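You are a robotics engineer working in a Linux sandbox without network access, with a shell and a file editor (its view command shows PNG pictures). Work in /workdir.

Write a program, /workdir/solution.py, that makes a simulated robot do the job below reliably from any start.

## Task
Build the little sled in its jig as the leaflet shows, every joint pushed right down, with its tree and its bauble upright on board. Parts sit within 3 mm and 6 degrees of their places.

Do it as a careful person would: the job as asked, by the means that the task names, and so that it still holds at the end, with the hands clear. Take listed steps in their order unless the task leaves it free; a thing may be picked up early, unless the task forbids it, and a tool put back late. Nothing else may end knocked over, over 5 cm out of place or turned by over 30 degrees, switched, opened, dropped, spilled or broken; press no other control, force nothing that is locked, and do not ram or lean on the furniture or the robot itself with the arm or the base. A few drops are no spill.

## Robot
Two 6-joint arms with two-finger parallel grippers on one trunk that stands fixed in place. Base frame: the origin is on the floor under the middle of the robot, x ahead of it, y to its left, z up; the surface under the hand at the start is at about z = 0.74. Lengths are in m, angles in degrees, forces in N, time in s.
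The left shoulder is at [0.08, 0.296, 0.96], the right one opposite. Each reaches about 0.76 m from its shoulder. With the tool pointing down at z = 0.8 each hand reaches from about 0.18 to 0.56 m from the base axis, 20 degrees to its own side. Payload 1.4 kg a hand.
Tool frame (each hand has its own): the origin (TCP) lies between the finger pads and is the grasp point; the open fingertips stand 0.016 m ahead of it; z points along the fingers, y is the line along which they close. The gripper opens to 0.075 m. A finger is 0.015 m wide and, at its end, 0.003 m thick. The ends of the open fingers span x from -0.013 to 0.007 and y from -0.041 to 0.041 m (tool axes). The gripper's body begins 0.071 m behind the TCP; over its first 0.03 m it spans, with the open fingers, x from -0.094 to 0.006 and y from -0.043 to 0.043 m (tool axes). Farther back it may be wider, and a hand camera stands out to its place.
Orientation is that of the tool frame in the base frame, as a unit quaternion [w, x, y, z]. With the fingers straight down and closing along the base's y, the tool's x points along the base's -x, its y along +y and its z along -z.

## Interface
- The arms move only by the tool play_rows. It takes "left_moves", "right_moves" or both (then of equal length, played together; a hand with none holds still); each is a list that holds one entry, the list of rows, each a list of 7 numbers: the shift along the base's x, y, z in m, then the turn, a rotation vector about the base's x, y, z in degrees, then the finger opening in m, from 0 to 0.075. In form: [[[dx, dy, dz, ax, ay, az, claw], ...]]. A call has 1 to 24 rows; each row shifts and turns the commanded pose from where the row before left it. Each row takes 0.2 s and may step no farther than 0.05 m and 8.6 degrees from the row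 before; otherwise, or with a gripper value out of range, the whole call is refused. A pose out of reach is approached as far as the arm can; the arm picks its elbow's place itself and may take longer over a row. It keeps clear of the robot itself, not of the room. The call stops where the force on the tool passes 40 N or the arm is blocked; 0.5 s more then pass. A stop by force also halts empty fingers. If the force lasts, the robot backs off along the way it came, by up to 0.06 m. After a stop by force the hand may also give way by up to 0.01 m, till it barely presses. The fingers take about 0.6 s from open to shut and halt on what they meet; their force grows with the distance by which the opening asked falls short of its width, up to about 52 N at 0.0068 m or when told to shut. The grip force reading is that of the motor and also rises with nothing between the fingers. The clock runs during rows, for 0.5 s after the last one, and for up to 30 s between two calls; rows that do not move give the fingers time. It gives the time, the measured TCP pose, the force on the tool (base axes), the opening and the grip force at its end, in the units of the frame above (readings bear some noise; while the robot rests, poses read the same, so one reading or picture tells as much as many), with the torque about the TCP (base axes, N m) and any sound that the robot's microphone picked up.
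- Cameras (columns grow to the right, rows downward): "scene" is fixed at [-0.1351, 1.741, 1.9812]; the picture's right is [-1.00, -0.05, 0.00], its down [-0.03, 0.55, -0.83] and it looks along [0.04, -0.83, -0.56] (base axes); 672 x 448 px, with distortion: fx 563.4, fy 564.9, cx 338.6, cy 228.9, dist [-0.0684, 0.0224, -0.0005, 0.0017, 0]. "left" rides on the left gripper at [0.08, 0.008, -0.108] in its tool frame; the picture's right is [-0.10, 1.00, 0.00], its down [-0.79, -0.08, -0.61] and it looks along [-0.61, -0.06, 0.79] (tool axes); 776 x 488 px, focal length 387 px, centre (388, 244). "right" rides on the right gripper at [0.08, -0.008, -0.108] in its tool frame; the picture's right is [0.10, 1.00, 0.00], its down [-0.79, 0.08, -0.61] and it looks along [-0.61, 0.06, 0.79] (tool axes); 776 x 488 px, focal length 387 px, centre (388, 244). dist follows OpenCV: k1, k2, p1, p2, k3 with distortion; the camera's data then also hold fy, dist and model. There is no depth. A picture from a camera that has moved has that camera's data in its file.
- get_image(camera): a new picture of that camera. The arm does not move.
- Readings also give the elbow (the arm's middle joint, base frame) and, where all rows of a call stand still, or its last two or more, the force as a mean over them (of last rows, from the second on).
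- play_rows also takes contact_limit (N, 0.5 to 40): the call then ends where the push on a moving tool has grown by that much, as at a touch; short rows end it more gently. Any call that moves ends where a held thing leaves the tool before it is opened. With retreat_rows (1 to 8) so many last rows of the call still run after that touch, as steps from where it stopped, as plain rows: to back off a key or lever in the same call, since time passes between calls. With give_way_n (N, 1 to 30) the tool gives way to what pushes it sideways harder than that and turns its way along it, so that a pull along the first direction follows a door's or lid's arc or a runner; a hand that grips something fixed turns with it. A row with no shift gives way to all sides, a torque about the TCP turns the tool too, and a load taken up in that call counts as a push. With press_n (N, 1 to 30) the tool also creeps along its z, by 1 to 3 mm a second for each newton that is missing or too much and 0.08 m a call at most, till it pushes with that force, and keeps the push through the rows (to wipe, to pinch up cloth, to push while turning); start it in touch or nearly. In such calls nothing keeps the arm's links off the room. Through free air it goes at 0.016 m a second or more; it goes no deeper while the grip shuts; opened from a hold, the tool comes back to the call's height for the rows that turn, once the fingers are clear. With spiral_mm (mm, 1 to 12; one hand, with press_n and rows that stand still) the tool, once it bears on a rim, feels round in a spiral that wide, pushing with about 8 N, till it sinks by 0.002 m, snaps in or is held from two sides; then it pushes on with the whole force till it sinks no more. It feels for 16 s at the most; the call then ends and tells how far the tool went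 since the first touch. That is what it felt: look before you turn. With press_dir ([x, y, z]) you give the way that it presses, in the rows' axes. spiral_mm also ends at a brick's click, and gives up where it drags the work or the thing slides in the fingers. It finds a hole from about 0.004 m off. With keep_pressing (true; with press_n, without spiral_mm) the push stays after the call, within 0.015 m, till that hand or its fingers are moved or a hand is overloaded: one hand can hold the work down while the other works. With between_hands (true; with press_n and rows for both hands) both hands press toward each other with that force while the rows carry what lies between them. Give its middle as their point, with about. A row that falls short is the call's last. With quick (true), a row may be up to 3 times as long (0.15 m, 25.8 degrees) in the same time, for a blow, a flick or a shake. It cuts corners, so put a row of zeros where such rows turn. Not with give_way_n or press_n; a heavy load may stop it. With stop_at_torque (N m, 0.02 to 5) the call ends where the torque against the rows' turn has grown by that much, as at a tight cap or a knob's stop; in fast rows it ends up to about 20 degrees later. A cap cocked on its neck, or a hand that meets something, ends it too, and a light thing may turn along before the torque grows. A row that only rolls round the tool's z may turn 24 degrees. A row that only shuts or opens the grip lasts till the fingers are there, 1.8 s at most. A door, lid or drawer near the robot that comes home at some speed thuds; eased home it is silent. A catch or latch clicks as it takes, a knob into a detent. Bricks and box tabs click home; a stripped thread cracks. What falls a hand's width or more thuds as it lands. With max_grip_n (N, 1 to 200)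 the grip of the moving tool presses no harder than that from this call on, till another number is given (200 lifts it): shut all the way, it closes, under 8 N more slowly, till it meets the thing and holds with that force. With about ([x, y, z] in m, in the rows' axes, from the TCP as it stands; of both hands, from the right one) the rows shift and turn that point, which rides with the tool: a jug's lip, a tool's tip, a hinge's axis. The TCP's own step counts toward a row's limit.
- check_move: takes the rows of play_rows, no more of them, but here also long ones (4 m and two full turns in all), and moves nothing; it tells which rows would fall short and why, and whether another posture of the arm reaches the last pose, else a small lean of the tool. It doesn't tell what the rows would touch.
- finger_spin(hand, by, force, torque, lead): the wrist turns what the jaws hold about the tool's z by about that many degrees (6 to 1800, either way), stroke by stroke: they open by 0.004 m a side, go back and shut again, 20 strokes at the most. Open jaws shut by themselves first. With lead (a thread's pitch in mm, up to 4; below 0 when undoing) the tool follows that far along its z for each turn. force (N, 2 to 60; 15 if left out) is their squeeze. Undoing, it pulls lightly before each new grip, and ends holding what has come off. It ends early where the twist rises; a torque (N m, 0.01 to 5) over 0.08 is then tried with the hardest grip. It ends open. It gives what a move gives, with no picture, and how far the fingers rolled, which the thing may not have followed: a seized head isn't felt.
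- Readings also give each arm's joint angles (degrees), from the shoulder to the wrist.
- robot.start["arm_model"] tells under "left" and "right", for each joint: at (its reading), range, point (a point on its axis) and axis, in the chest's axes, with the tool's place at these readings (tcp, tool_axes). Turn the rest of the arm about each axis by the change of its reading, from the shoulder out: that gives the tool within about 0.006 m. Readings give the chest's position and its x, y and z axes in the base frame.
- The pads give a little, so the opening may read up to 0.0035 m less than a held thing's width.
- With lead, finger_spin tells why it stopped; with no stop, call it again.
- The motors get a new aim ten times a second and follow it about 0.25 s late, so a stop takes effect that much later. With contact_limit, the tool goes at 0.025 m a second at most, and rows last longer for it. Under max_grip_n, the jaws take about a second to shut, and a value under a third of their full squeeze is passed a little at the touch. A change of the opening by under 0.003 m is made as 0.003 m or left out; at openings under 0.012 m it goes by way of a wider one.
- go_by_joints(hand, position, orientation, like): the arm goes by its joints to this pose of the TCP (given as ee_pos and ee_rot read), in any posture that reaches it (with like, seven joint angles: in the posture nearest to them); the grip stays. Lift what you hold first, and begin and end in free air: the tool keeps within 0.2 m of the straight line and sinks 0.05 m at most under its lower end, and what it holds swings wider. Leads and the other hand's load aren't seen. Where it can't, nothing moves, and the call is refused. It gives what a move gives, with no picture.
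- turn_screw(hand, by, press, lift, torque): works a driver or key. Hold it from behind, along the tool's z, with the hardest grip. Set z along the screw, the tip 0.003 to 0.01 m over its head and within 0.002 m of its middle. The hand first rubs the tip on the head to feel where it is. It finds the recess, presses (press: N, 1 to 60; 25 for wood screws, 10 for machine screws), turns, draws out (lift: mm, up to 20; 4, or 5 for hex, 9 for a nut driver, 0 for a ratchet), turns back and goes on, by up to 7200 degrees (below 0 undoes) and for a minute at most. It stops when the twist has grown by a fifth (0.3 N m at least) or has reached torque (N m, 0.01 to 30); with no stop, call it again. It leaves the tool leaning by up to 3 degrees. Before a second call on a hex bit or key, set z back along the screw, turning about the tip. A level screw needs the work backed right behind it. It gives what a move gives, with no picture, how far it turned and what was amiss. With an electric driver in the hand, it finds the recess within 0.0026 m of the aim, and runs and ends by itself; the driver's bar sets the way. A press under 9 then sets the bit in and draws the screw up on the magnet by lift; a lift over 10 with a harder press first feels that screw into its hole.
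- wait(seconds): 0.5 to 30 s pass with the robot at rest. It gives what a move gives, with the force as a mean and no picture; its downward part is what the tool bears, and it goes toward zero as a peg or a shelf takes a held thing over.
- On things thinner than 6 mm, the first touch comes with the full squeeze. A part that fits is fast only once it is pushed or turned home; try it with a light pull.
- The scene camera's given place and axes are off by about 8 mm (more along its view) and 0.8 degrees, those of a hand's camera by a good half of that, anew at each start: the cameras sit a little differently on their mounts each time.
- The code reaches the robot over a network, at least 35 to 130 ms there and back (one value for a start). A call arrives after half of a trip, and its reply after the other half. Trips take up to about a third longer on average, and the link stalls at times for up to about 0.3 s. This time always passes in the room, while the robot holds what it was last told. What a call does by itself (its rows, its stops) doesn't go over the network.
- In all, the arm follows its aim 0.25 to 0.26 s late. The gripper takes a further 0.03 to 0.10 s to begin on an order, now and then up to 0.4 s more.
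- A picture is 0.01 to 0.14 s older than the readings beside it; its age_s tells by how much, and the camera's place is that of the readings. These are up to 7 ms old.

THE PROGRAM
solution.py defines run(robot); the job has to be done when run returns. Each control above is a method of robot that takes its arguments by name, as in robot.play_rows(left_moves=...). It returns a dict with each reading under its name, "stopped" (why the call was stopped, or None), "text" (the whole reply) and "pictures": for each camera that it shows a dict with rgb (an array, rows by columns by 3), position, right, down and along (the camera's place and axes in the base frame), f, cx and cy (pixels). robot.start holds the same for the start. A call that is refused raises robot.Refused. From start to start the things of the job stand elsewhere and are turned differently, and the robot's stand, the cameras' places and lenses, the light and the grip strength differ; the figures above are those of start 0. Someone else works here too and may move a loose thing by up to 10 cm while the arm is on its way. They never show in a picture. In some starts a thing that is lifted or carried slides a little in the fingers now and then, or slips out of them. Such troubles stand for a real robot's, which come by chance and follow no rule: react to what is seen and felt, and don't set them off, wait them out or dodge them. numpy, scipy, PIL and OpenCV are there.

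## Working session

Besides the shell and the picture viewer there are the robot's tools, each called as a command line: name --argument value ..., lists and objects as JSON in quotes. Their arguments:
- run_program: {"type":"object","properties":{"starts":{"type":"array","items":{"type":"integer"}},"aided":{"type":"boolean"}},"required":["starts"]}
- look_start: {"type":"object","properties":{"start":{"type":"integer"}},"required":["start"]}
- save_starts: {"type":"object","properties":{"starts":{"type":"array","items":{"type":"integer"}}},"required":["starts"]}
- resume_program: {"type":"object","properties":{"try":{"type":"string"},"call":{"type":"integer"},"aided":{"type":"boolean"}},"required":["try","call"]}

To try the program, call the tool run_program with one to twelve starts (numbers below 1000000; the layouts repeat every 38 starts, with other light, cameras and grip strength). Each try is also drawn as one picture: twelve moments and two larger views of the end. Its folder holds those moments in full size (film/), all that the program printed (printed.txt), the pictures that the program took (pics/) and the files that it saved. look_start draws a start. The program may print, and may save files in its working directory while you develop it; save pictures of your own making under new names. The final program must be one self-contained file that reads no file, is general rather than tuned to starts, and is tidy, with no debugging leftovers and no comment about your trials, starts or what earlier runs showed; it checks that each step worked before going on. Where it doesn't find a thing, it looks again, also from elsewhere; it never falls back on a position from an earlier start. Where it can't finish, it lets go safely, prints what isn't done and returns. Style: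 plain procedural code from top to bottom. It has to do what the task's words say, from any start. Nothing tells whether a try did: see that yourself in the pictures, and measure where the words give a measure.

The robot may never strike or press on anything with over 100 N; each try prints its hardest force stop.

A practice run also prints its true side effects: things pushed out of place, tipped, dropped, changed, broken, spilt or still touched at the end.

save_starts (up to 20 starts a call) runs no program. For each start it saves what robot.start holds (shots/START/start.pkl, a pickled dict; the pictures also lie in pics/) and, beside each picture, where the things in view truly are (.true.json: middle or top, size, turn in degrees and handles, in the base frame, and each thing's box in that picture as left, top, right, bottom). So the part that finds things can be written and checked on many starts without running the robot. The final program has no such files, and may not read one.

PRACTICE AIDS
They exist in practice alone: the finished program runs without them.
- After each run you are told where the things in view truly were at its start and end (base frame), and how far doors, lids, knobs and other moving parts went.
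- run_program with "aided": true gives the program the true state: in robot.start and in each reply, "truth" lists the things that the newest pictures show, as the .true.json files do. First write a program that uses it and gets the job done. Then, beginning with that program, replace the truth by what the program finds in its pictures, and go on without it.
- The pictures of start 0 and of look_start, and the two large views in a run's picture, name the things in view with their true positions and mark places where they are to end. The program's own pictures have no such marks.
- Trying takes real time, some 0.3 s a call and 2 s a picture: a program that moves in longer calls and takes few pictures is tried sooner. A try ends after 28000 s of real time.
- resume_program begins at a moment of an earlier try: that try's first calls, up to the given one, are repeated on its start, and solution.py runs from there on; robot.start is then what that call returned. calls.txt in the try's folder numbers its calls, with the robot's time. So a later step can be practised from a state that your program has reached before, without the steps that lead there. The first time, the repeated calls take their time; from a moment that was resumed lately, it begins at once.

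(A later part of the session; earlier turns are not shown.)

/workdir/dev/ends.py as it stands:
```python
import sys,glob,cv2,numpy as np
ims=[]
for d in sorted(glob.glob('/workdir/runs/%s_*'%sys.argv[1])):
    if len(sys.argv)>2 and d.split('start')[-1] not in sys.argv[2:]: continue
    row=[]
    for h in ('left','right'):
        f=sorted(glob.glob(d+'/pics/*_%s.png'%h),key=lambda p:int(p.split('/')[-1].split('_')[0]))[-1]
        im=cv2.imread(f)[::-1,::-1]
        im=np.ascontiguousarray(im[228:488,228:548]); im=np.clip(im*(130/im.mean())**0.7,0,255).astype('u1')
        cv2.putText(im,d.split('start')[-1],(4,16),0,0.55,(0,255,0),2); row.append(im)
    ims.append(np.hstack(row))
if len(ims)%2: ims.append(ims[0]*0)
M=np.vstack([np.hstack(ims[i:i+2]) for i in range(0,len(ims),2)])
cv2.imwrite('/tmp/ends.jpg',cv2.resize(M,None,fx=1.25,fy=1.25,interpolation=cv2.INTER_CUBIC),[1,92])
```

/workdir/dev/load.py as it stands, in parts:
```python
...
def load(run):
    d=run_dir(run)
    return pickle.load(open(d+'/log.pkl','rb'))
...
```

View /tmp/ends.jpg

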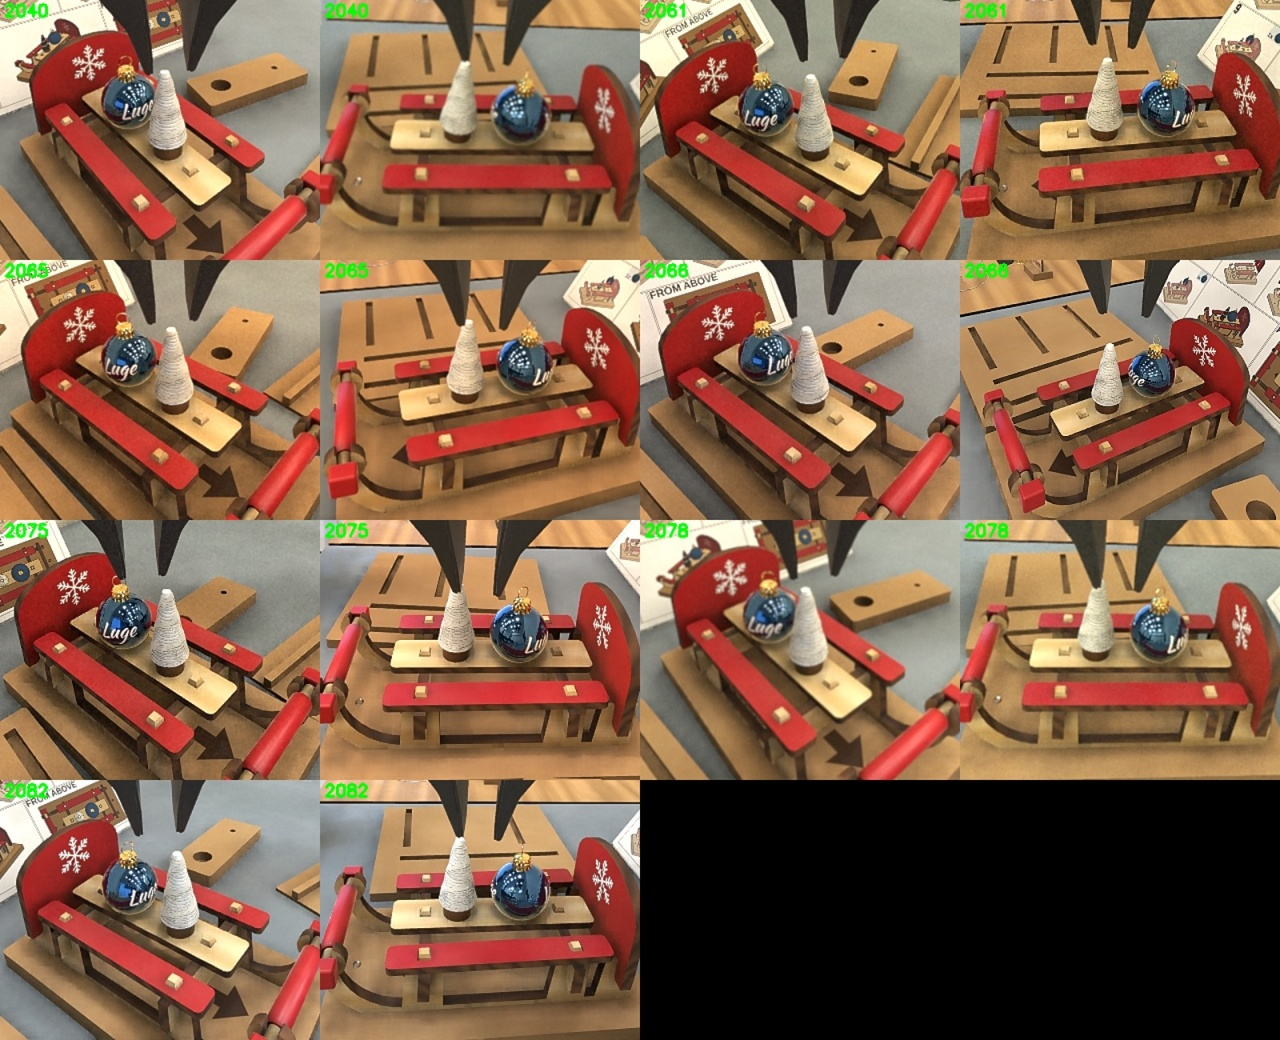

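```bash
cd /workdir && python3 - <<'E'
import cv2,numpy as np,glob,json
d='runs/093_start2040/pics/'
def g(n,box=None):
    f=glob.glob(d+'%d_*.png'%n)[0]; im=cv2.imread(f)[::-1,::-1]
    if box: x,y,w=box; im=im[y:y+int(w*488/776),x:x+w]
    im=cv2.resize(np.ascontiguousarray(im),(380,239),interpolation=cv2.INTER_AREA); cv2.putText(im,str(n),(4,16),0,0.55,(0,255,0),2); return im
b=(180,220,420)
ims=[g(873,b),g(879),g(880,b),g(908,b),g(917,b),g(933),g(941,b),g(960,b),g(980),g(995,b),g(1016,b),g(1033)]
cv2.imwrite('/tmp/v.jpg',np.vstack([np.hstack(ims[i:i+4]) for i in (0,4,8)]))
for n in (872,879,888,897,907,916):
    j=json.load(open(d+'%d_left.json'%n)); print(n,np.round(j['position'],3),np.round(j['along'],2))
E
```

```text
872 [ 0.428 -0.062  0.814] [ 0.74  0.67 -0.03]
879 [ 0.428 -0.064  0.795] [ 0.74  0.67 -0.01]
888 [ 0.429 -0.065  0.795] [ 0.74  0.68 -0.01]
897 [ 0.43  -0.066  0.795] [ 0.73  0.68 -0.02]
907 [ 0.429 -0.065  0.795] [ 0.74  0.67 -0.01]
916 [ 0.427 -0.065  0.833] [ 0.73  0.68 -0.02]
```

View /tmp/v.jpg

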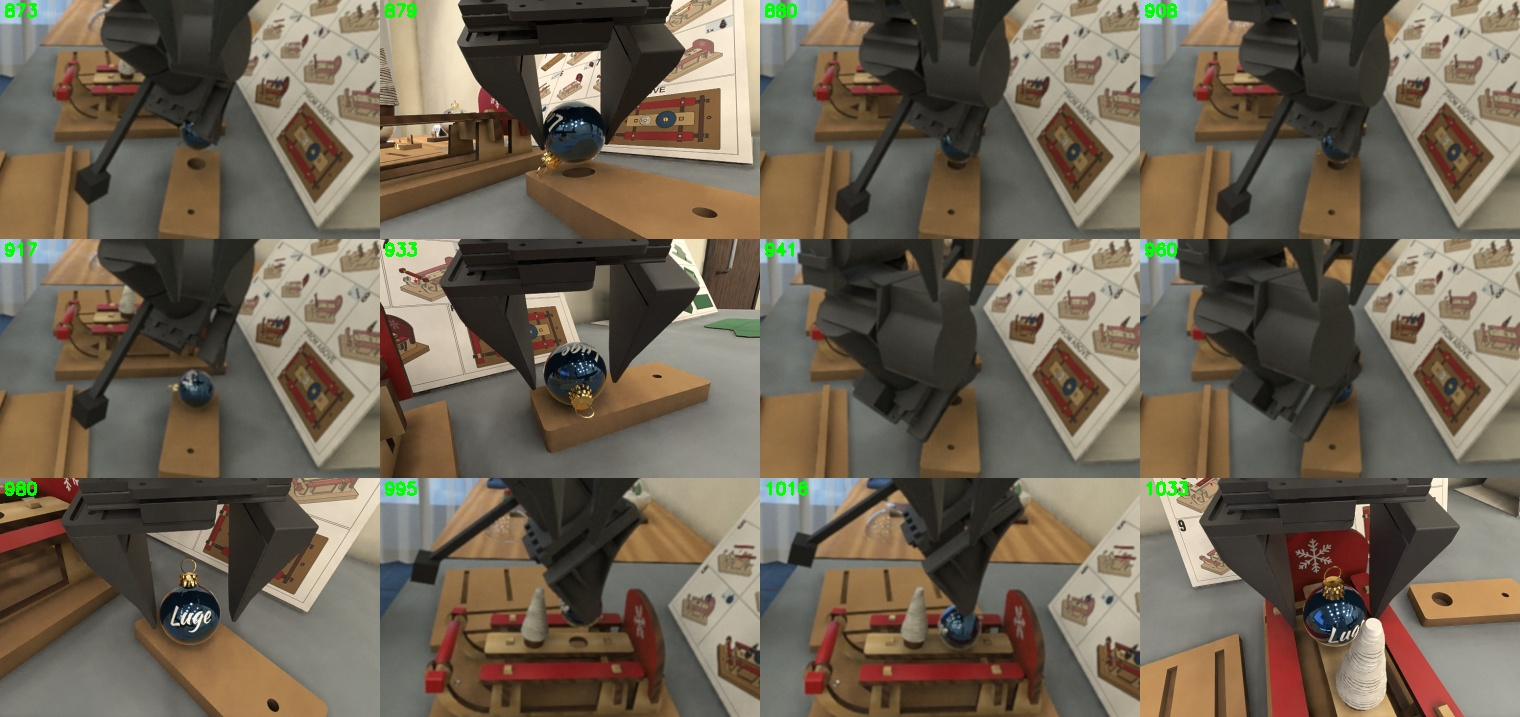

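run_program --starts '[2038,2039,2048,2049,2050,2051,2052,2056]' --aided false

```text
start 2038: the program ran to its end; ended at 964 s after 879 calls; force stops 0; side effects: none; picture: runs/094_start2038/film.png
truly, at the start (base frame, m): sled runner middle [0.47, 0.247, 0.778], turned -91.0 degrees; sled runner middle [0.469, 0.202, 0.778], turned -91.0 degrees; cross bearer middle [0.286, 0.205, 0.756], turned 55.0 degrees; cross bearer middle [0.288, 0.31, 0.756], turned 33.0 degrees; backrest middle [0.547, 0.327, 0.784], turned -91.0 degrees; narrow slat middle [0.356, -0.089, 0.756], turned -88.0 degrees; narrow slat middle [0.361, -0.209, 0.756], turned -88.0 degrees; wide slat middle [0.359, -0.149, 0.756], turned -88.0 degrees; tow bar middle [0.602, 0.097, 0.748], turned 87.0 degrees; small bauble middle [0.611, -0.02, 0.772], turned 104.0 degrees; mini yarn tree middle [0.655, -0.197, 0.777], turned -66.0 degrees; slat rest middle [0.359, -0.149, 0.746], turned -88.0 degrees; clear dome middle [0.387, 0.58, 0.777], turned -90.0 degrees; ornament rack middle [0.522, -0.12, 0.748], turned -90.0 degrees; name board middle [0.537, 0.54, 0.763], turned -90.0 degrees; green mailer left inner wall middle [0.375, -0.376, 0.741], turned to -0.0 degrees (shut 90.0, open 0.0)
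truly, at the end (base frame, m): sled runner middle [0.457, 0.12, 0.782], turned -90.0 degrees; sled runner middle [0.457, 0.041, 0.782], turned -90.0 degrees; cross bearer middle [0.522, 0.08, 0.794], turned -90.0 degrees; cross bearer middle [0.417, 0.081, 0.794], turned -90.0 degrees; backrest middle [0.559, 0.08, 0.818], turned -90.0 degrees; narrow slat middle [0.47, 0.038, 0.803], turned -90.0 degrees; narrow slat middle [0.47, 0.122, 0.803], turned -90.0 degrees; wide slat middle [0.47, 0.08, 0.803], turned -90.0 degrees; tow bar middle [0.355, 0.081, 0.805], turned -90.0 degrees; small bauble middle [0.49, 0.08, 0.835], turned 59.0 degrees; mini yarn tree middle [0.442, 0.08, 0.834], turned -33.0 degrees; green mailer left front ear middle [0.305, -0.463, 0.741], turned to -0.0 degrees (shut 90.0, open 0.0); green mailer left wall top middle [0.375, -0.41, 0.741], turned to -0.0 degrees (shut 90.0, open 0.0); green mailer left outer wall middle [0.375, -0.445, 0.741], turned to -0.0 degrees (shut 90.0, open 0.0); green mailer left inner wall middle [0.375, -0.376, 0.741], turned to -0.0 degrees (shut 90.0, open 0.0); clear dome middle [0.387, 0.58, 0.777], turned -90.0 degrees
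truly, parts that move: green mailer left inner wall turns from 90 (shut) to 0 (open) degrees: -0 at the start, -0 to -0 on the way, -0 at the end; green mailer left front ear turns from 90 (shut) to 0 (open) degrees: -0 at the start, -0 to -0 on the way, -0 at the end; green mailer left wall top turns from 90 (shut) to 0 (open) degrees: -0 at the start, -0 to -0 on the way, -0 at the end; green mailer left outer wall turns from 90 (shut) to 0 (open) degrees: -0 at the start, -0 to -0 on the way, -0 at the end; green mailer left back ear turns from 90 (shut) to 0 (open) degrees: 0 at the start, 0 to 0 on the way, 0 at the end; green mailer left lid wing turns from 90 (shut) to 0 (open) degrees: 0 at the start, 0 to 0 on the way, 0 at the end
The sled is built.

start 2039: the program ran to its end; ended at 1077 s after 928 calls; force stops 0; side effects: none; picture: runs/094_start2039/film.png
truly, at the start (base frame, m): sled runner middle [0.413, 0.277, 0.778], turned -86.0 degrees; sled runner middle [0.416, 0.232, 0.778], turned -86.0 degrees; cross bearer middle [0.234, 0.221, 0.756], turned 76.0 degrees; cross bearer middle [0.32, 0.474, 0.756], turned 25.0 degrees; backrest middle [0.482, 0.364, 0.784], turned -86.0 degrees; narrow slat middle [0.309, -0.026, 0.756], turned -91.0 degrees; narrow slat middle [0.306, -0.146, 0.756], turned -91.0 degrees; wide slat middle [0.308, -0.086, 0.756], turned -91.0 degrees; tow bar middle [0.553, -0.019, 0.748], turned -77.0 degrees; small bauble middle [0.602, 0.007, 0.761], turned -105.0 degrees; mini yarn tree middle [0.543, -0.101, 0.75], turned 86.0 degrees; slat rest middle [0.308, -0.086, 0.746], turned -91.0 degrees; ornament rack middle [0.461, -0.037, 0.748], turned -104.0 degrees; slotted rack middle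 [0.42, 0.318, 0.745], turned -86.0 degrees; green mailer left inner wall middle [0.325, -0.326, 0.741], turned to -0.0 degrees (shut 90.0, open 0.0); green mailer left wall top middle [0.325, -0.36, 0.741], turned to -0.0 degrees (shut 90.0, open 0.0)
truly, at the end (base frame, m): sled runner middle [0.407, 0.17, 0.782], turned -90.0 degrees; sled runner middle [0.406, 0.09, 0.782], turned -90.0 degrees; cross bearer middle [0.472, 0.13, 0.794], turned 90.0 degrees; cross bearer middle [0.367, 0.13, 0.794], turned -90.0 degrees; backrest middle [0.509, 0.13, 0.818], turned -90.0 degrees; narrow slat middle [0.419, 0.088, 0.803], turned -90.0 degrees; narrow slat middle [0.419, 0.172, 0.803], turned -90.0 degrees; wide slat middle [0.419, 0.13, 0.803], turned -90.0 degrees; tow bar middle [0.304, 0.129, 0.805], turned -90.0 degrees; small bauble middle [0.439, 0.13, 0.835], turned -72.0 degrees; mini yarn tree middle [0.391, 0.13, 0.834], turned 76.0 degrees; green mailer left outer wall middle [0.325, -0.395, 0.741], turned to -0.0 degrees (shut 90.0, open 0.0); green mailer left front ear middle [0.255, -0.413, 0.741], turned to -0.0 degrees (shut 90.0, open 0.0); green mailer left wall top middle [0.325, -0.36, 0.741], turned to -0.0 degrees (shut 90.0, open 0.0); green mailer left back ear middle [0.395, -0.413, 0.741], turned to 0.0 degrees (shut 90.0, open 0.0); green mailer left inner wall middle [0.325, -0.326, 0.741], turned to -0.0 degrees (shut 90.0, open 0.0)
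truly, parts that move: green mailer left inner wall turns from 90 (shut) to 0 (open) degrees: -0 at the start, -0 to -0 on the way, -0 at the end; green mailer left wall top turns from 90 (shut) to 0 (open) degrees: -0 at the start, -0 to -0 on the way, -0 at the end; green mailer left outer wall turns from 90 (shut) to 0 (open) degrees: -0 at the start, -0 to -0 on the way, -0 at the end; green mailer left front ear turns from 90 (shut) to 0 (open) degrees: -0 at the start, -0 to -0 on the way, -0 at the end; green mailer left back ear turns from 90 (shut) to 0 (open) degrees: 0 at the start, 0 to 0 on the way, 0 at the end; green mailer left lid wing turns from 90 (shut) to 0 (open) degrees: 0 at the start, 0 to 0 on the way, 0 at the end
The sled is built.

start 2048: the program ran to its end; ended at 999 s after 830 calls; force stops 0; side effects: none; picture: runs/094_start2048/film.png
truly, at the start (base frame, m): sled runner middle [0.437, 0.245, 0.778], turned -90.0 degrees; sled runner middle [0.437, 0.2, 0.778], turned -90.0 degrees; cross bearer middle [0.265, 0.252, 0.756], turned -59.0 degrees; cross bearer middle [0.606, 0.188, 0.756], turned 79.0 degrees; backrest middle [0.512, 0.327, 0.784], turned -90.0 degrees; narrow slat middle [0.325, -0.073, 0.756], turned -64.0 degrees; narrow slat middle [0.378, -0.18, 0.756], turned -64.0 degrees; wide slat middle [0.352, -0.127, 0.756], turned -64.0 degrees; tow bar middle [0.662, -0.19, 0.748], turned 28.0 degrees; small bauble middle [0.619, -0.034, 0.757], turned -64.0 degrees; mini yarn tree middle [0.524, -0.112, 0.783], turned -79.0 degrees; slat rest middle [0.352, -0.127, 0.746], turned -64.0 degrees; slotted rack middle [0.447, 0.285, 0.745], turned -90.0 degrees; ornament rack middle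 [0.517, -0.072, 0.748], turned -79.0 degrees; green mailer left inner wall middle [0.375, -0.376, 0.741], turned to -0.0 degrees (shut 90.0, open 0.0); clear dome middle [0.387, 0.58, 0.777], turned -90.0 degrees
truly, at the end (base frame, m): sled runner middle [0.457, 0.12, 0.782], turned -90.0 degrees; sled runner middle [0.457, 0.04, 0.782], turned -90.0 degrees; cross bearer middle [0.417, 0.08, 0.794], turned -90.0 degrees; cross bearer middle [0.522, 0.08, 0.794], turned 90.0 degrees; backrest middle [0.559, 0.08, 0.821], turned -90.0 degrees; narrow slat middle [0.47, 0.039, 0.804], turned -90.0 degrees; narrow slat middle [0.47, 0.122, 0.804], turned -90.0 degrees; wide slat middle [0.47, 0.081, 0.803], turned -90.0 degrees; tow bar middle [0.354, 0.08, 0.804], turned 89.0 degrees; small bauble middle [0.49, 0.08, 0.835], turned -175.0 degrees; mini yarn tree middle [0.442, 0.081, 0.834], turned -35.0 degrees; green mailer left front ear middle [0.305, -0.463, 0.741], turned to -0.0 degrees (shut 90.0, open 0.0); green mailer left wall top middle [0.375, -0.41, 0.741], turned to -0.0 degrees (shut 90.0, open 0.0); green mailer left outer wall middle [0.375, -0.445, 0.741], turned to -0.0 degrees (shut 90.0, open 0.0); green mailer left inner wall middle [0.375, -0.376, 0.741], turned to -0.0 degrees (shut 90.0, open 0.0); clear dome middle [0.387, 0.58, 0.777], turned -90.0 degrees
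truly, parts that move: green mailer left inner wall turns from 90 (shut) to 0 (open) degrees: -0 at the start, -0 to -0 on the way, -0 at the end; green mailer left front ear turns from 90 (shut) to 0 (open) degrees: -0 at the start, -0 to -0 on the way, -0 at the end; green mailer left wall top turns from 90 (shut) to 0 (open) degrees: -0 at the start, -0 to -0 on the way, -0 at the end; green mailer left outer wall turns from 90 (shut) to 0 (open) degrees: -0 at the start, -0 to -0 on the way, -0 at the end; green mailer left back ear turns from 90 (shut) to 0 (open) degrees: 0 at the start, 0 to 0 on the way, 0 at the end; green mailer left lid wing turns from 90 (shut) to 0 (open) degrees: 0 at the start, 0 to 0 on the way, 0 at the end
The sled is built.

start 2049: the program ran to its end; ended at 838 s after 761 calls; force stops 0; side effects: none; picture: runs/094_start2049/film.png
truly, at the start (base frame, m): sled runner middle [0.463, 0.231, 0.778], turned -87.0 degrees; sled runner middle [0.465, 0.186, 0.778], turned -87.0 degrees; cross bearer middle [0.29, 0.126, 0.756], turned 123.0 degrees; cross bearer middle [0.454, 0.313, 0.76], turned -87.0 degrees; backrest middle [0.534, 0.317, 0.784], turned -87.0 degrees; narrow slat middle [0.337, -0.051, 0.756], turned -82.0 degrees; narrow slat middle [0.355, -0.17, 0.756], turned -82.0 degrees; wide slat middle [0.346, -0.11, 0.756], turned -82.0 degrees; tow bar middle [0.605, 0.072, 0.748], turned 92.0 degrees; small bauble middle [0.586, -0.131, 0.772], turned 46.0 degrees; mini yarn tree middle [0.512, -0.226, 0.777], turned -11.0 degrees; green mailer left front ear middle [0.305, -0.463, 0.741], turned to -0.0 degrees (shut 90.0, open 0.0); green mailer left outer wall middle [0.375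, -0.445, 0.741], turned to -0.0 degrees (shut 90.0, open 0.0); green mailer left wall top middle [0.375, -0.41, 0.741], turned to -0.0 degrees (shut 90.0, open 0.0); green mailer left inner wall middle [0.375, -0.376, 0.741], turned to -0.0 degrees (shut 90.0, open 0.0); slotted rack middle [0.471, 0.272, 0.745], turned -87.0 degrees
truly, at the end (base frame, m): sled runner middle [0.457, 0.12, 0.782], turned -90.0 degrees; sled runner middle [0.457, 0.04, 0.782], turned -90.0 degrees; cross bearer middle [0.522, 0.08, 0.794], turned 90.0 degrees; cross bearer middle [0.417, 0.08, 0.794], turned -90.0 degrees; backrest middle [0.559, 0.08, 0.818], turned -90.0 degrees; narrow slat middle [0.47, 0.038, 0.803], turned -90.0 degrees; narrow slat middle [0.47, 0.122, 0.804], turned -90.0 degrees; wide slat middle [0.47, 0.08, 0.803], turned -90.0 degrees; tow bar middle [0.355, 0.08, 0.804], turned -90.0 degrees; small bauble middle [0.49, 0.08, 0.835], turned 45.0 degrees; mini yarn tree middle [0.442, 0.08, 0.834], turned -29.0 degrees; green mailer left front ear middle [0.305, -0.463, 0.741], turned to -0.0 degrees (shut 90.0, open 0.0); green mailer left wall top middle [0.375, -0.41, 0.741], turned to -0.0 degrees (shut 90.0, open 0.0); green mailer left outer wall middle [0.375, -0.445, 0.741], turned to -0.0 degrees (shut 90.0, open 0.0); green mailer left inner wall middle [0.375, -0.376, 0.741], turned to -0.0 degrees (shut 90.0, open 0.0); clear dome middle [0.387, 0.58, 0.777], turned -90.0 degrees
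truly, parts that move: green mailer left front ear turns from 90 (shut) to 0 (open) degrees: -0 at the start, -0 to -0 on the way, -0 at the end; green mailer left outer wall turns from 90 (shut) to 0 (open) degrees: -0 at the start, -0 to -0 on the way, -0 at the end; green mailer left wall top turns from 90 (shut) to 0 (open) degrees: -0 at the start, -0 to -0 on the way, -0 at the end; green mailer left inner wall turns from 90 (shut) to 0 (open) degrees: -0 at the start, -0 to -0 on the way, -0 at the end; green mailer front wall turns from 90 (shut) to 0 (open) degrees: -0 at the start, -0 to -0 on the way, -0 at the end; green mailer left back ear turns from 90 (shut) to 0 (open) degrees: 0 at the start, 0 to 0 on the way, 0 at the end; green mailer left lid wing turns from 90 (shut) to 0 (open) degrees: 0 at the start, 0 to 0 on the way, 0 at the end
The sled is built.

start 2050: the program ran to its end; ended at 949 s after 834 calls; force stops 0; side effects: none; picture: runs/094_start2050/film.png
truly, at the start (base frame, m): sled runner middle [0.466, 0.295, 0.778], turned -89.0 degrees; sled runner middle [0.468, 0.25, 0.778], turned -89.0 degrees; cross bearer middle [0.355, 0.463, 0.756], turned -142.0 degrees; cross bearer middle [0.669, 0.176, 0.756], turned -105.0 degrees; backrest middle [0.54, 0.378, 0.784], turned -89.0 degrees; narrow slat middle [0.405, -0.051, 0.756], turned -81.0 degrees; narrow slat middle [0.424, -0.169, 0.756], turned -81.0 degrees; wide slat middle [0.415, -0.11, 0.756], turned -81.0 degrees; tow bar middle [0.698, -0.116, 0.748], turned -128.0 degrees; small bauble middle [0.479, 0.012, 0.772], turned -6.0 degrees; mini yarn tree middle [0.557, -0.102, 0.777], turned -115.0 degrees; green mailer left front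 ear middle [0.355, -0.413, 0.741], turned to -0.0 degrees (shut 90.0, open 0.0); green mailer front wall middle [0.353, -0.53, 0.741], turned to -0.0 degrees (shut 90.0, open 0.0); green mailer left outer wall middle [0.425, -0.395, 0.741], turned to -0.0 degrees (shut 90.0, open 0.0); green mailer left wall top middle [0.425, -0.36, 0.741], turned to -0.0 degrees (shut 90.0, open 0.0); green mailer left inner wall middle [0.425, -0.326, 0.741], turned to -0.0 degrees (shut 90.0, open 0.0)
truly, at the end (base frame, m): sled runner middle [0.507, 0.17, 0.782], turned -90.0 degrees; sled runner middle [0.507, 0.091, 0.782], turned -90.0 degrees; cross bearer middle [0.467, 0.131, 0.794], turned 90.0 degrees; cross bearer middle [0.572, 0.13, 0.794], turned -90.0 degrees; backrest middle [0.608, 0.131, 0.818], turned -90.0 degrees; narrow slat middle [0.52, 0.088, 0.804], turned -90.0 degrees; narrow slat middle [0.52, 0.172, 0.804], turned -90.0 degrees; wide slat middle [0.52, 0.13, 0.803], turned -90.0 degrees; tow bar middle [0.405, 0.13, 0.804], turned -90.0 degrees; small bauble middle [0.54, 0.13, 0.836], turned 24.0 degrees; mini yarn tree middle [0.492, 0.13, 0.834], turned -132.0 degrees; green mailer left front ear middle [0.355, -0.413, 0.741], turned to -0.0 degrees (shut 90.0, open 0.0); green mailer front wall middle [0.353, -0.53, 0.741], turned to -0.0 degrees (shut 90.0, open 0.0); green mailer left outer wall middle [0.425, -0.395, 0.741], turned to -0.0 degrees (shut 90.0, open 0.0); green mailer left wall top middle [0.425, -0.36, 0.741], turned to -0.0 degrees (shut 90.0, open 0.0); green mailer left inner wall middle [0.425, -0.326, 0.741], turned to -0.0 degrees (shut 90.0, open 0.0)
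truly, parts that move: green mailer left front ear turns from 90 (shut) to 0 (open) degrees: -0 at the start, -0 to -0 on the way, -0 at the end; green mailer front wall turns from 90 (shut) to 0 (open) degrees: -0 at the start, -0 to -0 on the way, -0 at the end; green mailer left outer wall turns from 90 (shut) to 0 (open) degrees: -0 at the start, -0 to -0 on the way, -0 at the end; green mailer left wall top turns from 90 (shut) to 0 (open) degrees: -0 at the start, -0 to -0 on the way, -0 at the end; green mailer left inner wall turns from 90 (shut) to 0 (open) degrees: -0 at the start, -0 to -0 on the way, -0 at the end; green mailer left back ear turns from 90 (shut) to 0 (open) degrees: 0 at the start, 0 to 0 on the way, 0 at the end; green mailer left lid wing turns from 90 (shut) to 0 (open) degrees: 0 at the start, 0 to 0 on the way, 0 at the end
The sled is built.

start 2051: the program ran to its end; ended at 845 s after 789 calls; force stops 0; side effects: none; picture: runs/094_start2051/film.png
truly, at the start (base frame, m): sled runner middle [0.383, 0.293, 0.778], turned -87.0 degrees; sled runner middle [0.386, 0.249, 0.778], turned -87.0 degrees; cross bearer middle [0.542, 0.308, 0.756], turned -90.0 degrees; cross bearer middle [0.217, 0.204, 0.756], turned -102.0 degrees; backrest middle [0.454, 0.38, 0.784], turned -87.0 degrees; narrow slat middle [0.315, -0.051, 0.756], turned -102.0 degrees; narrow slat middle [0.29, -0.168, 0.756], turned -102.0 degrees; wide slat middle [0.302, -0.11, 0.756], turned -102.0 degrees; tow bar middle [0.516, -0.221, 0.748], turned 24.0 degrees; small bauble middle [0.471, 0.046, 0.77], turned 177.0 degrees; mini yarn tree middle [0.519, -0.149, 0.777], turned 115.0 degrees; slat rest middle [0.302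, -0.11, 0.746], turned -102.0 degrees; ornament rack middle [0.453, -0.056, 0.748], turned -93.0 degrees; green mailer left inner wall middle [0.325, -0.326, 0.741], turned to -0.0 degrees (shut 90.0, open 0.0); slotted rack middle [0.391, 0.334, 0.745], turned -87.0 degrees; green mailer left wall top middle [0.325, -0.36, 0.741], turned to -0.0 degrees (shut 90.0, open 0.0)
truly, at the end (base frame, m): sled runner middle [0.407, 0.17, 0.782], turned -90.0 degrees; sled runner middle [0.407, 0.09, 0.782], turned -90.0 degrees; cross bearer middle [0.472, 0.13, 0.794], turned 90.0 degrees; cross bearer middle [0.367, 0.13, 0.794], turned 90.0 degrees; backrest middle [0.509, 0.13, 0.818], turned -90.0 degrees; narrow slat middle [0.419, 0.088, 0.803], turned -90.0 degrees; narrow slat middle [0.419, 0.172, 0.804], turned -90.0 degrees; wide slat middle [0.419, 0.13, 0.803], turned -90.0 degrees; tow bar middle [0.305, 0.13, 0.804], turned 90.0 degrees; small bauble middle [0.439, 0.13, 0.836], turned 0.0 degrees; mini yarn tree middle [0.391, 0.13, 0.834], turned 106.0 degrees; green mailer left outer wall middle [0.325, -0.395, 0.741], turned to -0.0 degrees (shut 90.0, open 0.0); green mailer left front ear middle [0.255, -0.413, 0.741], turned to -0.0 degrees (shut 90.0, open 0.0); green mailer left wall top middle [0.325, -0.36, 0.741], turned to -0.0 degrees (shut 90.0, open 0.0); green mailer left back ear middle [0.395, -0.413, 0.741], turned to 0.0 degrees (shut 90.0, open 0.0); green mailer left inner wall middle [0.325, -0.326, 0.741], turned to -0.0 degrees (shut 90.0, open 0.0)
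truly, parts that move: green mailer left inner wall turns from 90 (shut) to 0 (open) degrees: -0 at the start, -0 to -0 on the way, -0 at the end; green mailer left wall top turns from 90 (shut) to 0 (open) degrees: -0 at the start, -0 to -0 on the way, -0 at the end; green mailer left outer wall turns from 90 (shut) to 0 (open) degrees: -0 at the start, -0 to -0 on the way, -0 at the end; green mailer left back ear turns from 90 (shut) to 0 (open) degrees: 0 at the start, 0 to 0 on the way, 0 at the end; green mailer left front ear turns from 90 (shut) to 0 (open) degrees: -0 at the start, -0 to -0 on the way, -0 at the end; green mailer left lid wing turns from 90 (shut) to 0 (open) degrees: 0 at the start, 0 to 0 on the way, 0 at the end; green mailer lid turns from 90 (shut) to 0 (open) degrees: -0 at the start, -0 to -0 on the way, -0 at the end; green mailer tuck flap turns from 90 (shut) to 0 (open) degrees: -0 at the start, -0 to -0 on the way, -0 at the end
The sled is built.

start 2052: the program ran to its end; ended at 1042 s after 954 calls; force stops 0; side effects: none; picture: runs/094_start2052/film.png
truly, at the start (base frame, m): sled runner middle [0.454, 0.29, 0.778], turned -87.0 degrees; sled runner middle [0.457, 0.245, 0.778], turned -87.0 degrees; cross bearer middle [0.328, 0.129, 0.756], turned -152.0 degrees; cross bearer middle [0.649, 0.284, 0.756], turned 66.0 degrees; backrest middle [0.524, 0.376, 0.784], turned -87.0 degrees; narrow slat middle [0.444, -0.049, 0.756], turned -96.0 degrees; narrow slat middle [0.431, -0.169, 0.756], turned -96.0 degrees; wide slat middle [0.438, -0.109, 0.756], turned -96.0 degrees; tow bar middle [0.672, -0.061, 0.748], turned -69.0 degrees; small bauble middle [0.634, -0.077, 0.772], turned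 40.0 degrees; mini yarn tree middle [0.567, -0.213, 0.75], turned 5.0 degrees; green mailer left front ear middle [0.355, -0.413, 0.741], turned to -0.0 degrees (shut 90.0, open 0.0); green mailer front wall middle [0.353, -0.53, 0.741], turned to -0.0 degrees (shut 90.0, open 0.0); green mailer left outer wall middle [0.425, -0.395, 0.741], turned to -0.0 degrees (shut 90.0, open 0.0); green mailer left wall top middle [0.425, -0.36, 0.741], turned to -0.0 degrees (shut 90.0, open 0.0); green mailer middle [0.425, -0.53, 0.741], turned -90.0 degrees
truly, at the end (base frame, m): sled runner middle [0.507, 0.17, 0.782], turned -90.0 degrees; sled runner middle [0.507, 0.09, 0.782], turned -90.0 degrees; cross bearer middle [0.467, 0.13, 0.794], turned 90.0 degrees; cross bearer middle [0.572, 0.13, 0.794], turned -90.0 degrees; backrest middle [0.609, 0.13, 0.818], turned -90.0 degrees; narrow slat middle [0.52, 0.088, 0.804], turned -90.0 degrees; narrow slat middle [0.52, 0.172, 0.804], turned -90.0 degrees; wide slat middle [0.52, 0.13, 0.803], turned -90.0 degrees; tow bar middle [0.405, 0.13, 0.804], turned -90.0 degrees; small bauble middle [0.54, 0.13, 0.835], turned 20.0 degrees; mini yarn tree middle [0.492, 0.13, 0.834], turned 101.0 degrees; green mailer left front ear middle [0.355, -0.413, 0.741], turned to -0.0 degrees (shut 90.0, open 0.0); green mailer front wall middle [0.353, -0.53, 0.741], turned to -0.0 degrees (shut 90.0, open 0.0); green mailer left outer wall middle [0.425, -0.395, 0.741], turned to -0.0 degrees (shut 90.0, open 0.0); green mailer left wall top middle [0.425, -0.36, 0.741], turned to -0.0 degrees (shut 90.0, open 0.0); green mailer left inner wall middle [0.425, -0.326, 0.741], turned to -0.0 degrees (shut 90.0, open 0.0)
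truly, parts that move: green mailer left front ear turns from 90 (shut) to 0 (open) degrees: -0 at the start, -0 to -0 on the way, -0 at the end; green mailer front wall turns from 90 (shut) to 0 (open) degrees: -0 at the start, -0 to -0 on the way, -0 at the end; green mailer left outer wall turns from 90 (shut) to 0 (open) degrees: -0 at the start, -0 to -0 on the way, -0 at the end; green mailer left wall top turns from 90 (shut) to 0 (open) degrees: -0 at the start, -0 to -0 on the way, -0 at the end; green mailer left inner wall turns from 90 (shut) to 0 (open) degrees: -0 at the start, -0 to -0 on the way, -0 at the end; green mailer left back ear turns from 90 (shut) to 0 (open) degrees: 0 at the start, 0 to 0 on the way, 0 at the end; green mailer left lid wing turns from 90 (shut) to 0 (open) degrees: 0 at the start, 0 to 0 on the way, 0 at the end
The sled is built.

start 2056: the program ran to its end; ended at 1128 s after 1001 calls; force stops 0; side effects: none; picture: runs/094_start2056/film.png
truly, at the start (base frame, m): sled runner middle [0.488, 0.242, 0.778], turned -82.0 degrees; sled runner middle [0.494, 0.198, 0.778], turned -82.0 degrees; cross bearer middle [0.465, 0.417, 0.756], turned -147.0 degrees; cross bearer middle [0.668, 0.224, 0.756], turned -82.0 degrees; backrest middle [0.552, 0.334, 0.784], turned -82.0 degrees; narrow slat middle [0.397, -0.031, 0.756], turned -86.0 degrees; narrow slat middle [0.405, -0.151, 0.756], turned -86.0 degrees; wide slat middle [0.401, -0.091, 0.756], turned -86.0 degrees; tow bar middle [0.679, -0.219, 0.748], turned -89.0 degrees; small bauble middle [0.66, -0.141, 0.772], turned 2.0 degrees; mini yarn tree middle [0.601, -0.261, 0.75], turned 8.0 degrees; green mailer left front ear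 middle [0.355, -0.463, 0.741], turned to -0.0 degrees (shut 90.0, open 0.0); green mailer left outer wall middle [0.425, -0.445, 0.741], turned to -0.0 degrees (shut 90.0, open 0.0); green mailer left wall top middle [0.425, -0.41, 0.741], turned to -0.0 degrees (shut 90.0, open 0.0); green mailer left inner wall middle [0.425, -0.376, 0.741], turned to -0.0 degrees (shut 90.0, open 0.0); green mailer front wall middle [0.353, -0.58, 0.741], turned to -0.0 degrees (shut 90.0, open 0.0)
truly, at the end (base frame, m): sled runner middle [0.507, 0.12, 0.782], turned -90.0 degrees; sled runner middle [0.507, 0.04, 0.782], turned -90.0 degrees; cross bearer middle [0.467, 0.08, 0.794], turned 90.0 degrees; cross bearer middle [0.573, 0.08, 0.794], turned -90.0 degrees; backrest middle [0.609, 0.08, 0.818], turned -90.0 degrees; narrow slat middle [0.52, 0.038, 0.804], turned -90.0 degrees; narrow slat middle [0.52, 0.122, 0.804], turned -90.0 degrees; wide slat middle [0.52, 0.08, 0.803], turned -90.0 degrees; tow bar middle [0.405, 0.08, 0.805], turned -90.0 degrees; small bauble middle [0.54, 0.08, 0.835], turned -69.0 degrees; mini yarn tree middle [0.492, 0.08, 0.834], turned 118.0 degrees; green mailer left front ear middle [0.355, -0.463, 0.741], turned to -0.0 degrees (shut 90.0, open 0.0); green mailer left wall top middle [0.425, -0.41, 0.741], turned to -0.0 degrees (shut 90.0, open 0.0); green mailer left outer wall middle [0.425, -0.445, 0.741], turned to -0.0 degrees (shut 90.0, open 0.0); green mailer left inner wall middle [0.425, -0.376, 0.741], turned to -0.0 degrees (shut 90.0, open 0.0); clear dome middle [0.437, 0.58, 0.777], turned -90.0 degrees
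truly, parts that move: green mailer left front ear turns from 90 (shut) to 0 (open) degrees: -0 at the start, -0 to -0 on the way, -0 at the end; green mailer left outer wall turns from 90 (shut) to 0 (open) degrees: -0 at the start, -0 to -0 on the way, -0 at the end; green mailer left wall top turns from 90 (shut) to 0 (open) degrees: -0 at the start, -0 to -0 on the way, -0 at the end; green mailer left inner wall turns from 90 (shut) to 0 (open) degrees: -0 at the start, -0 to -0 on the way, -0 at the end; green mailer front wall turns from 90 (shut) to 0 (open) degrees: -0 at the start, -0 to -0 on the way, -0 at the end; green mailer left back ear turns from 90 (shut) to 0 (open) degrees: 0 at the start, 0 to 0 on the way, 0 at the end; green mailer left lid wing turns from 90 (shut) to 0 (open) degrees: 0 at the start, 0 to 0 on the way, 0 at the end
The sled is built.
```

```bash
cd /workdir && cmp solution.py final_v5.py && echo same; python3 dev/ends.py 094; python3 -c "
import cv2; im=cv2.imread('/tmp/ends.jpg'); cv2.imwrite('/tmp/ends.jpg',cv2.resize(im,None,fx=0.8,fy=0.8,interpolation=cv2.INTER_AREA))"; ls runs/094_start2048/pics | grep png | sort -n | tail -150 | sed 's/.png//;s/_left/l/;s/_right/r/' | tr '\n' ' '
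```

```text
same
519l 520r 522l 523r 525l 526r 528l 529r 531l 532r 534l 535r 537l 538r 540l 541r 543l 544r 546l 547r 549l 550r 552l 553r 555l 556r 559l 560r 562l 563r 568l 569r 570l 571r 575r 577r 582r 590l 591r 594l 595r 598l 599r 606l 607r 609l 610r 611l 612r 614l 615r 617l 618r 620l 621r 623l 624r 626l 627r 629l 630r 632l 633r 635l 636r 638l 639r 645l 646r 647l 648r 651r 653r 657r 666l 667r 673l 674r 676l 677r 679l 680r 686l 687r 688l 689r 691l 692r 694l 695r 697l 698r 700l 701r 704l 705r 707l 708r 710l 711r 713l 714r 719l 720r 721l 722r 731l 732r 739r 743r 745r 750r 759l 760r 764l 765r 767l 768r 770l 771r 782l 783r 787r 790r 794r 796r 799r 806l 807r 809l 810r 820l 821r 826r 829r 833l 835l 844l 852l 853r 855l 856r 858l 859r 861l 862r 870l 871r 879l 880r 
```

View /tmp/ends.jpg

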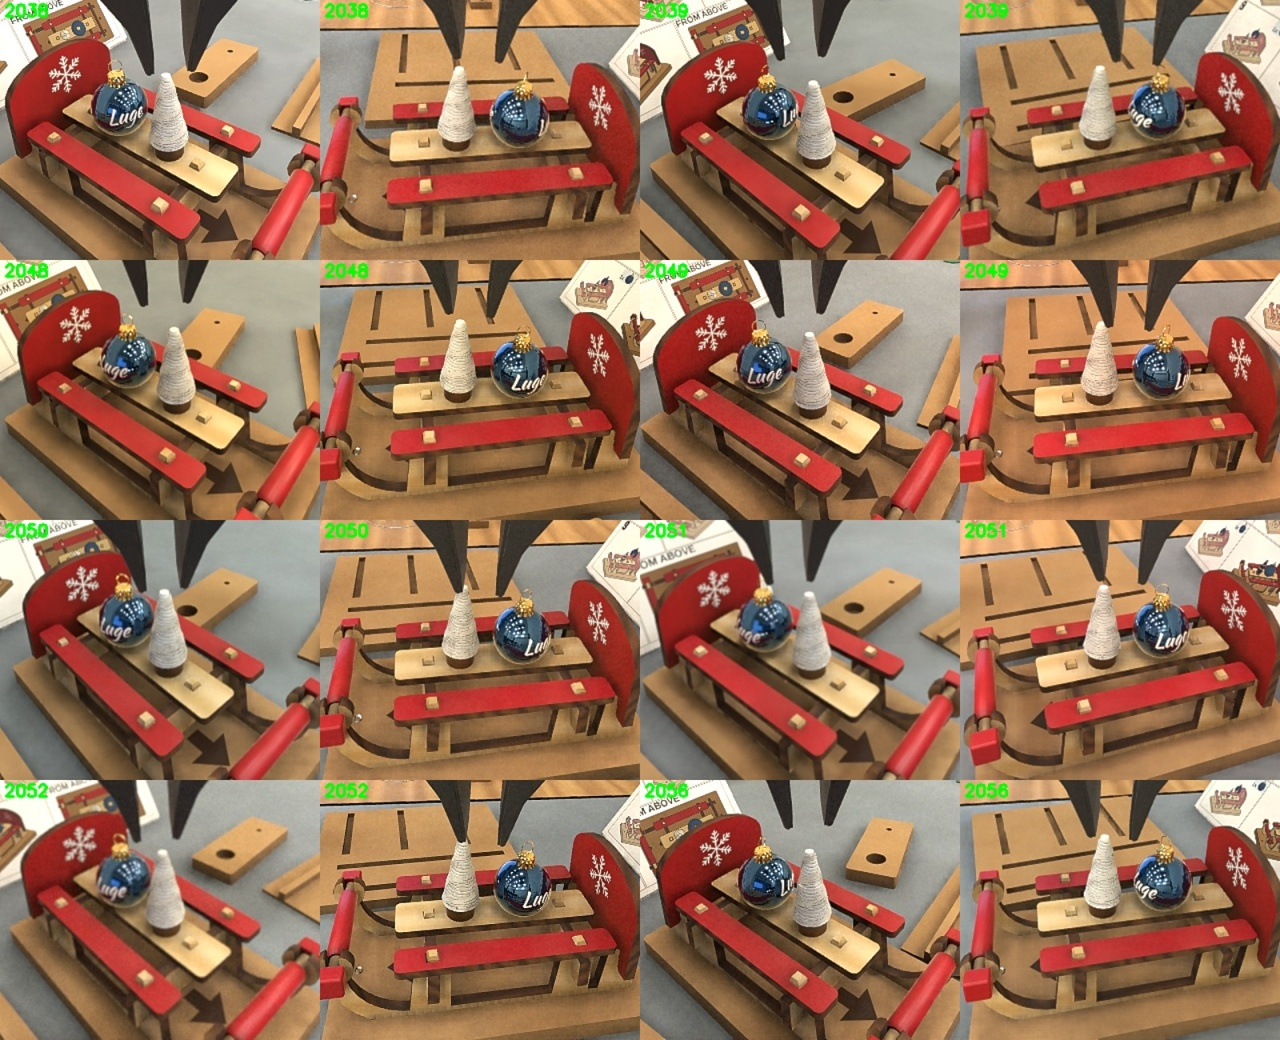

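```bash
cd /workdir && cmp solution.py final_v5.py && echo same && python -m py_compile solution.py && wc solution.py && grep -nE "open\(|np\.load|pickle|imread|imwrite|truth" solution.py | head; ls -d */ | head -30
```

```text
same
  2421  16431 121140 solution.py
__pycache__/
dev/
exp/
pics/
runs/
shots/
src/
src_v10/
src_v11/
src_v12/
src_v13/
src_v14/
src_v15/
src_v16/
src_v17/
src_v18/
src_v19/
src_v20/
src_v21/
src_v8/
src_v9/
start0/
```

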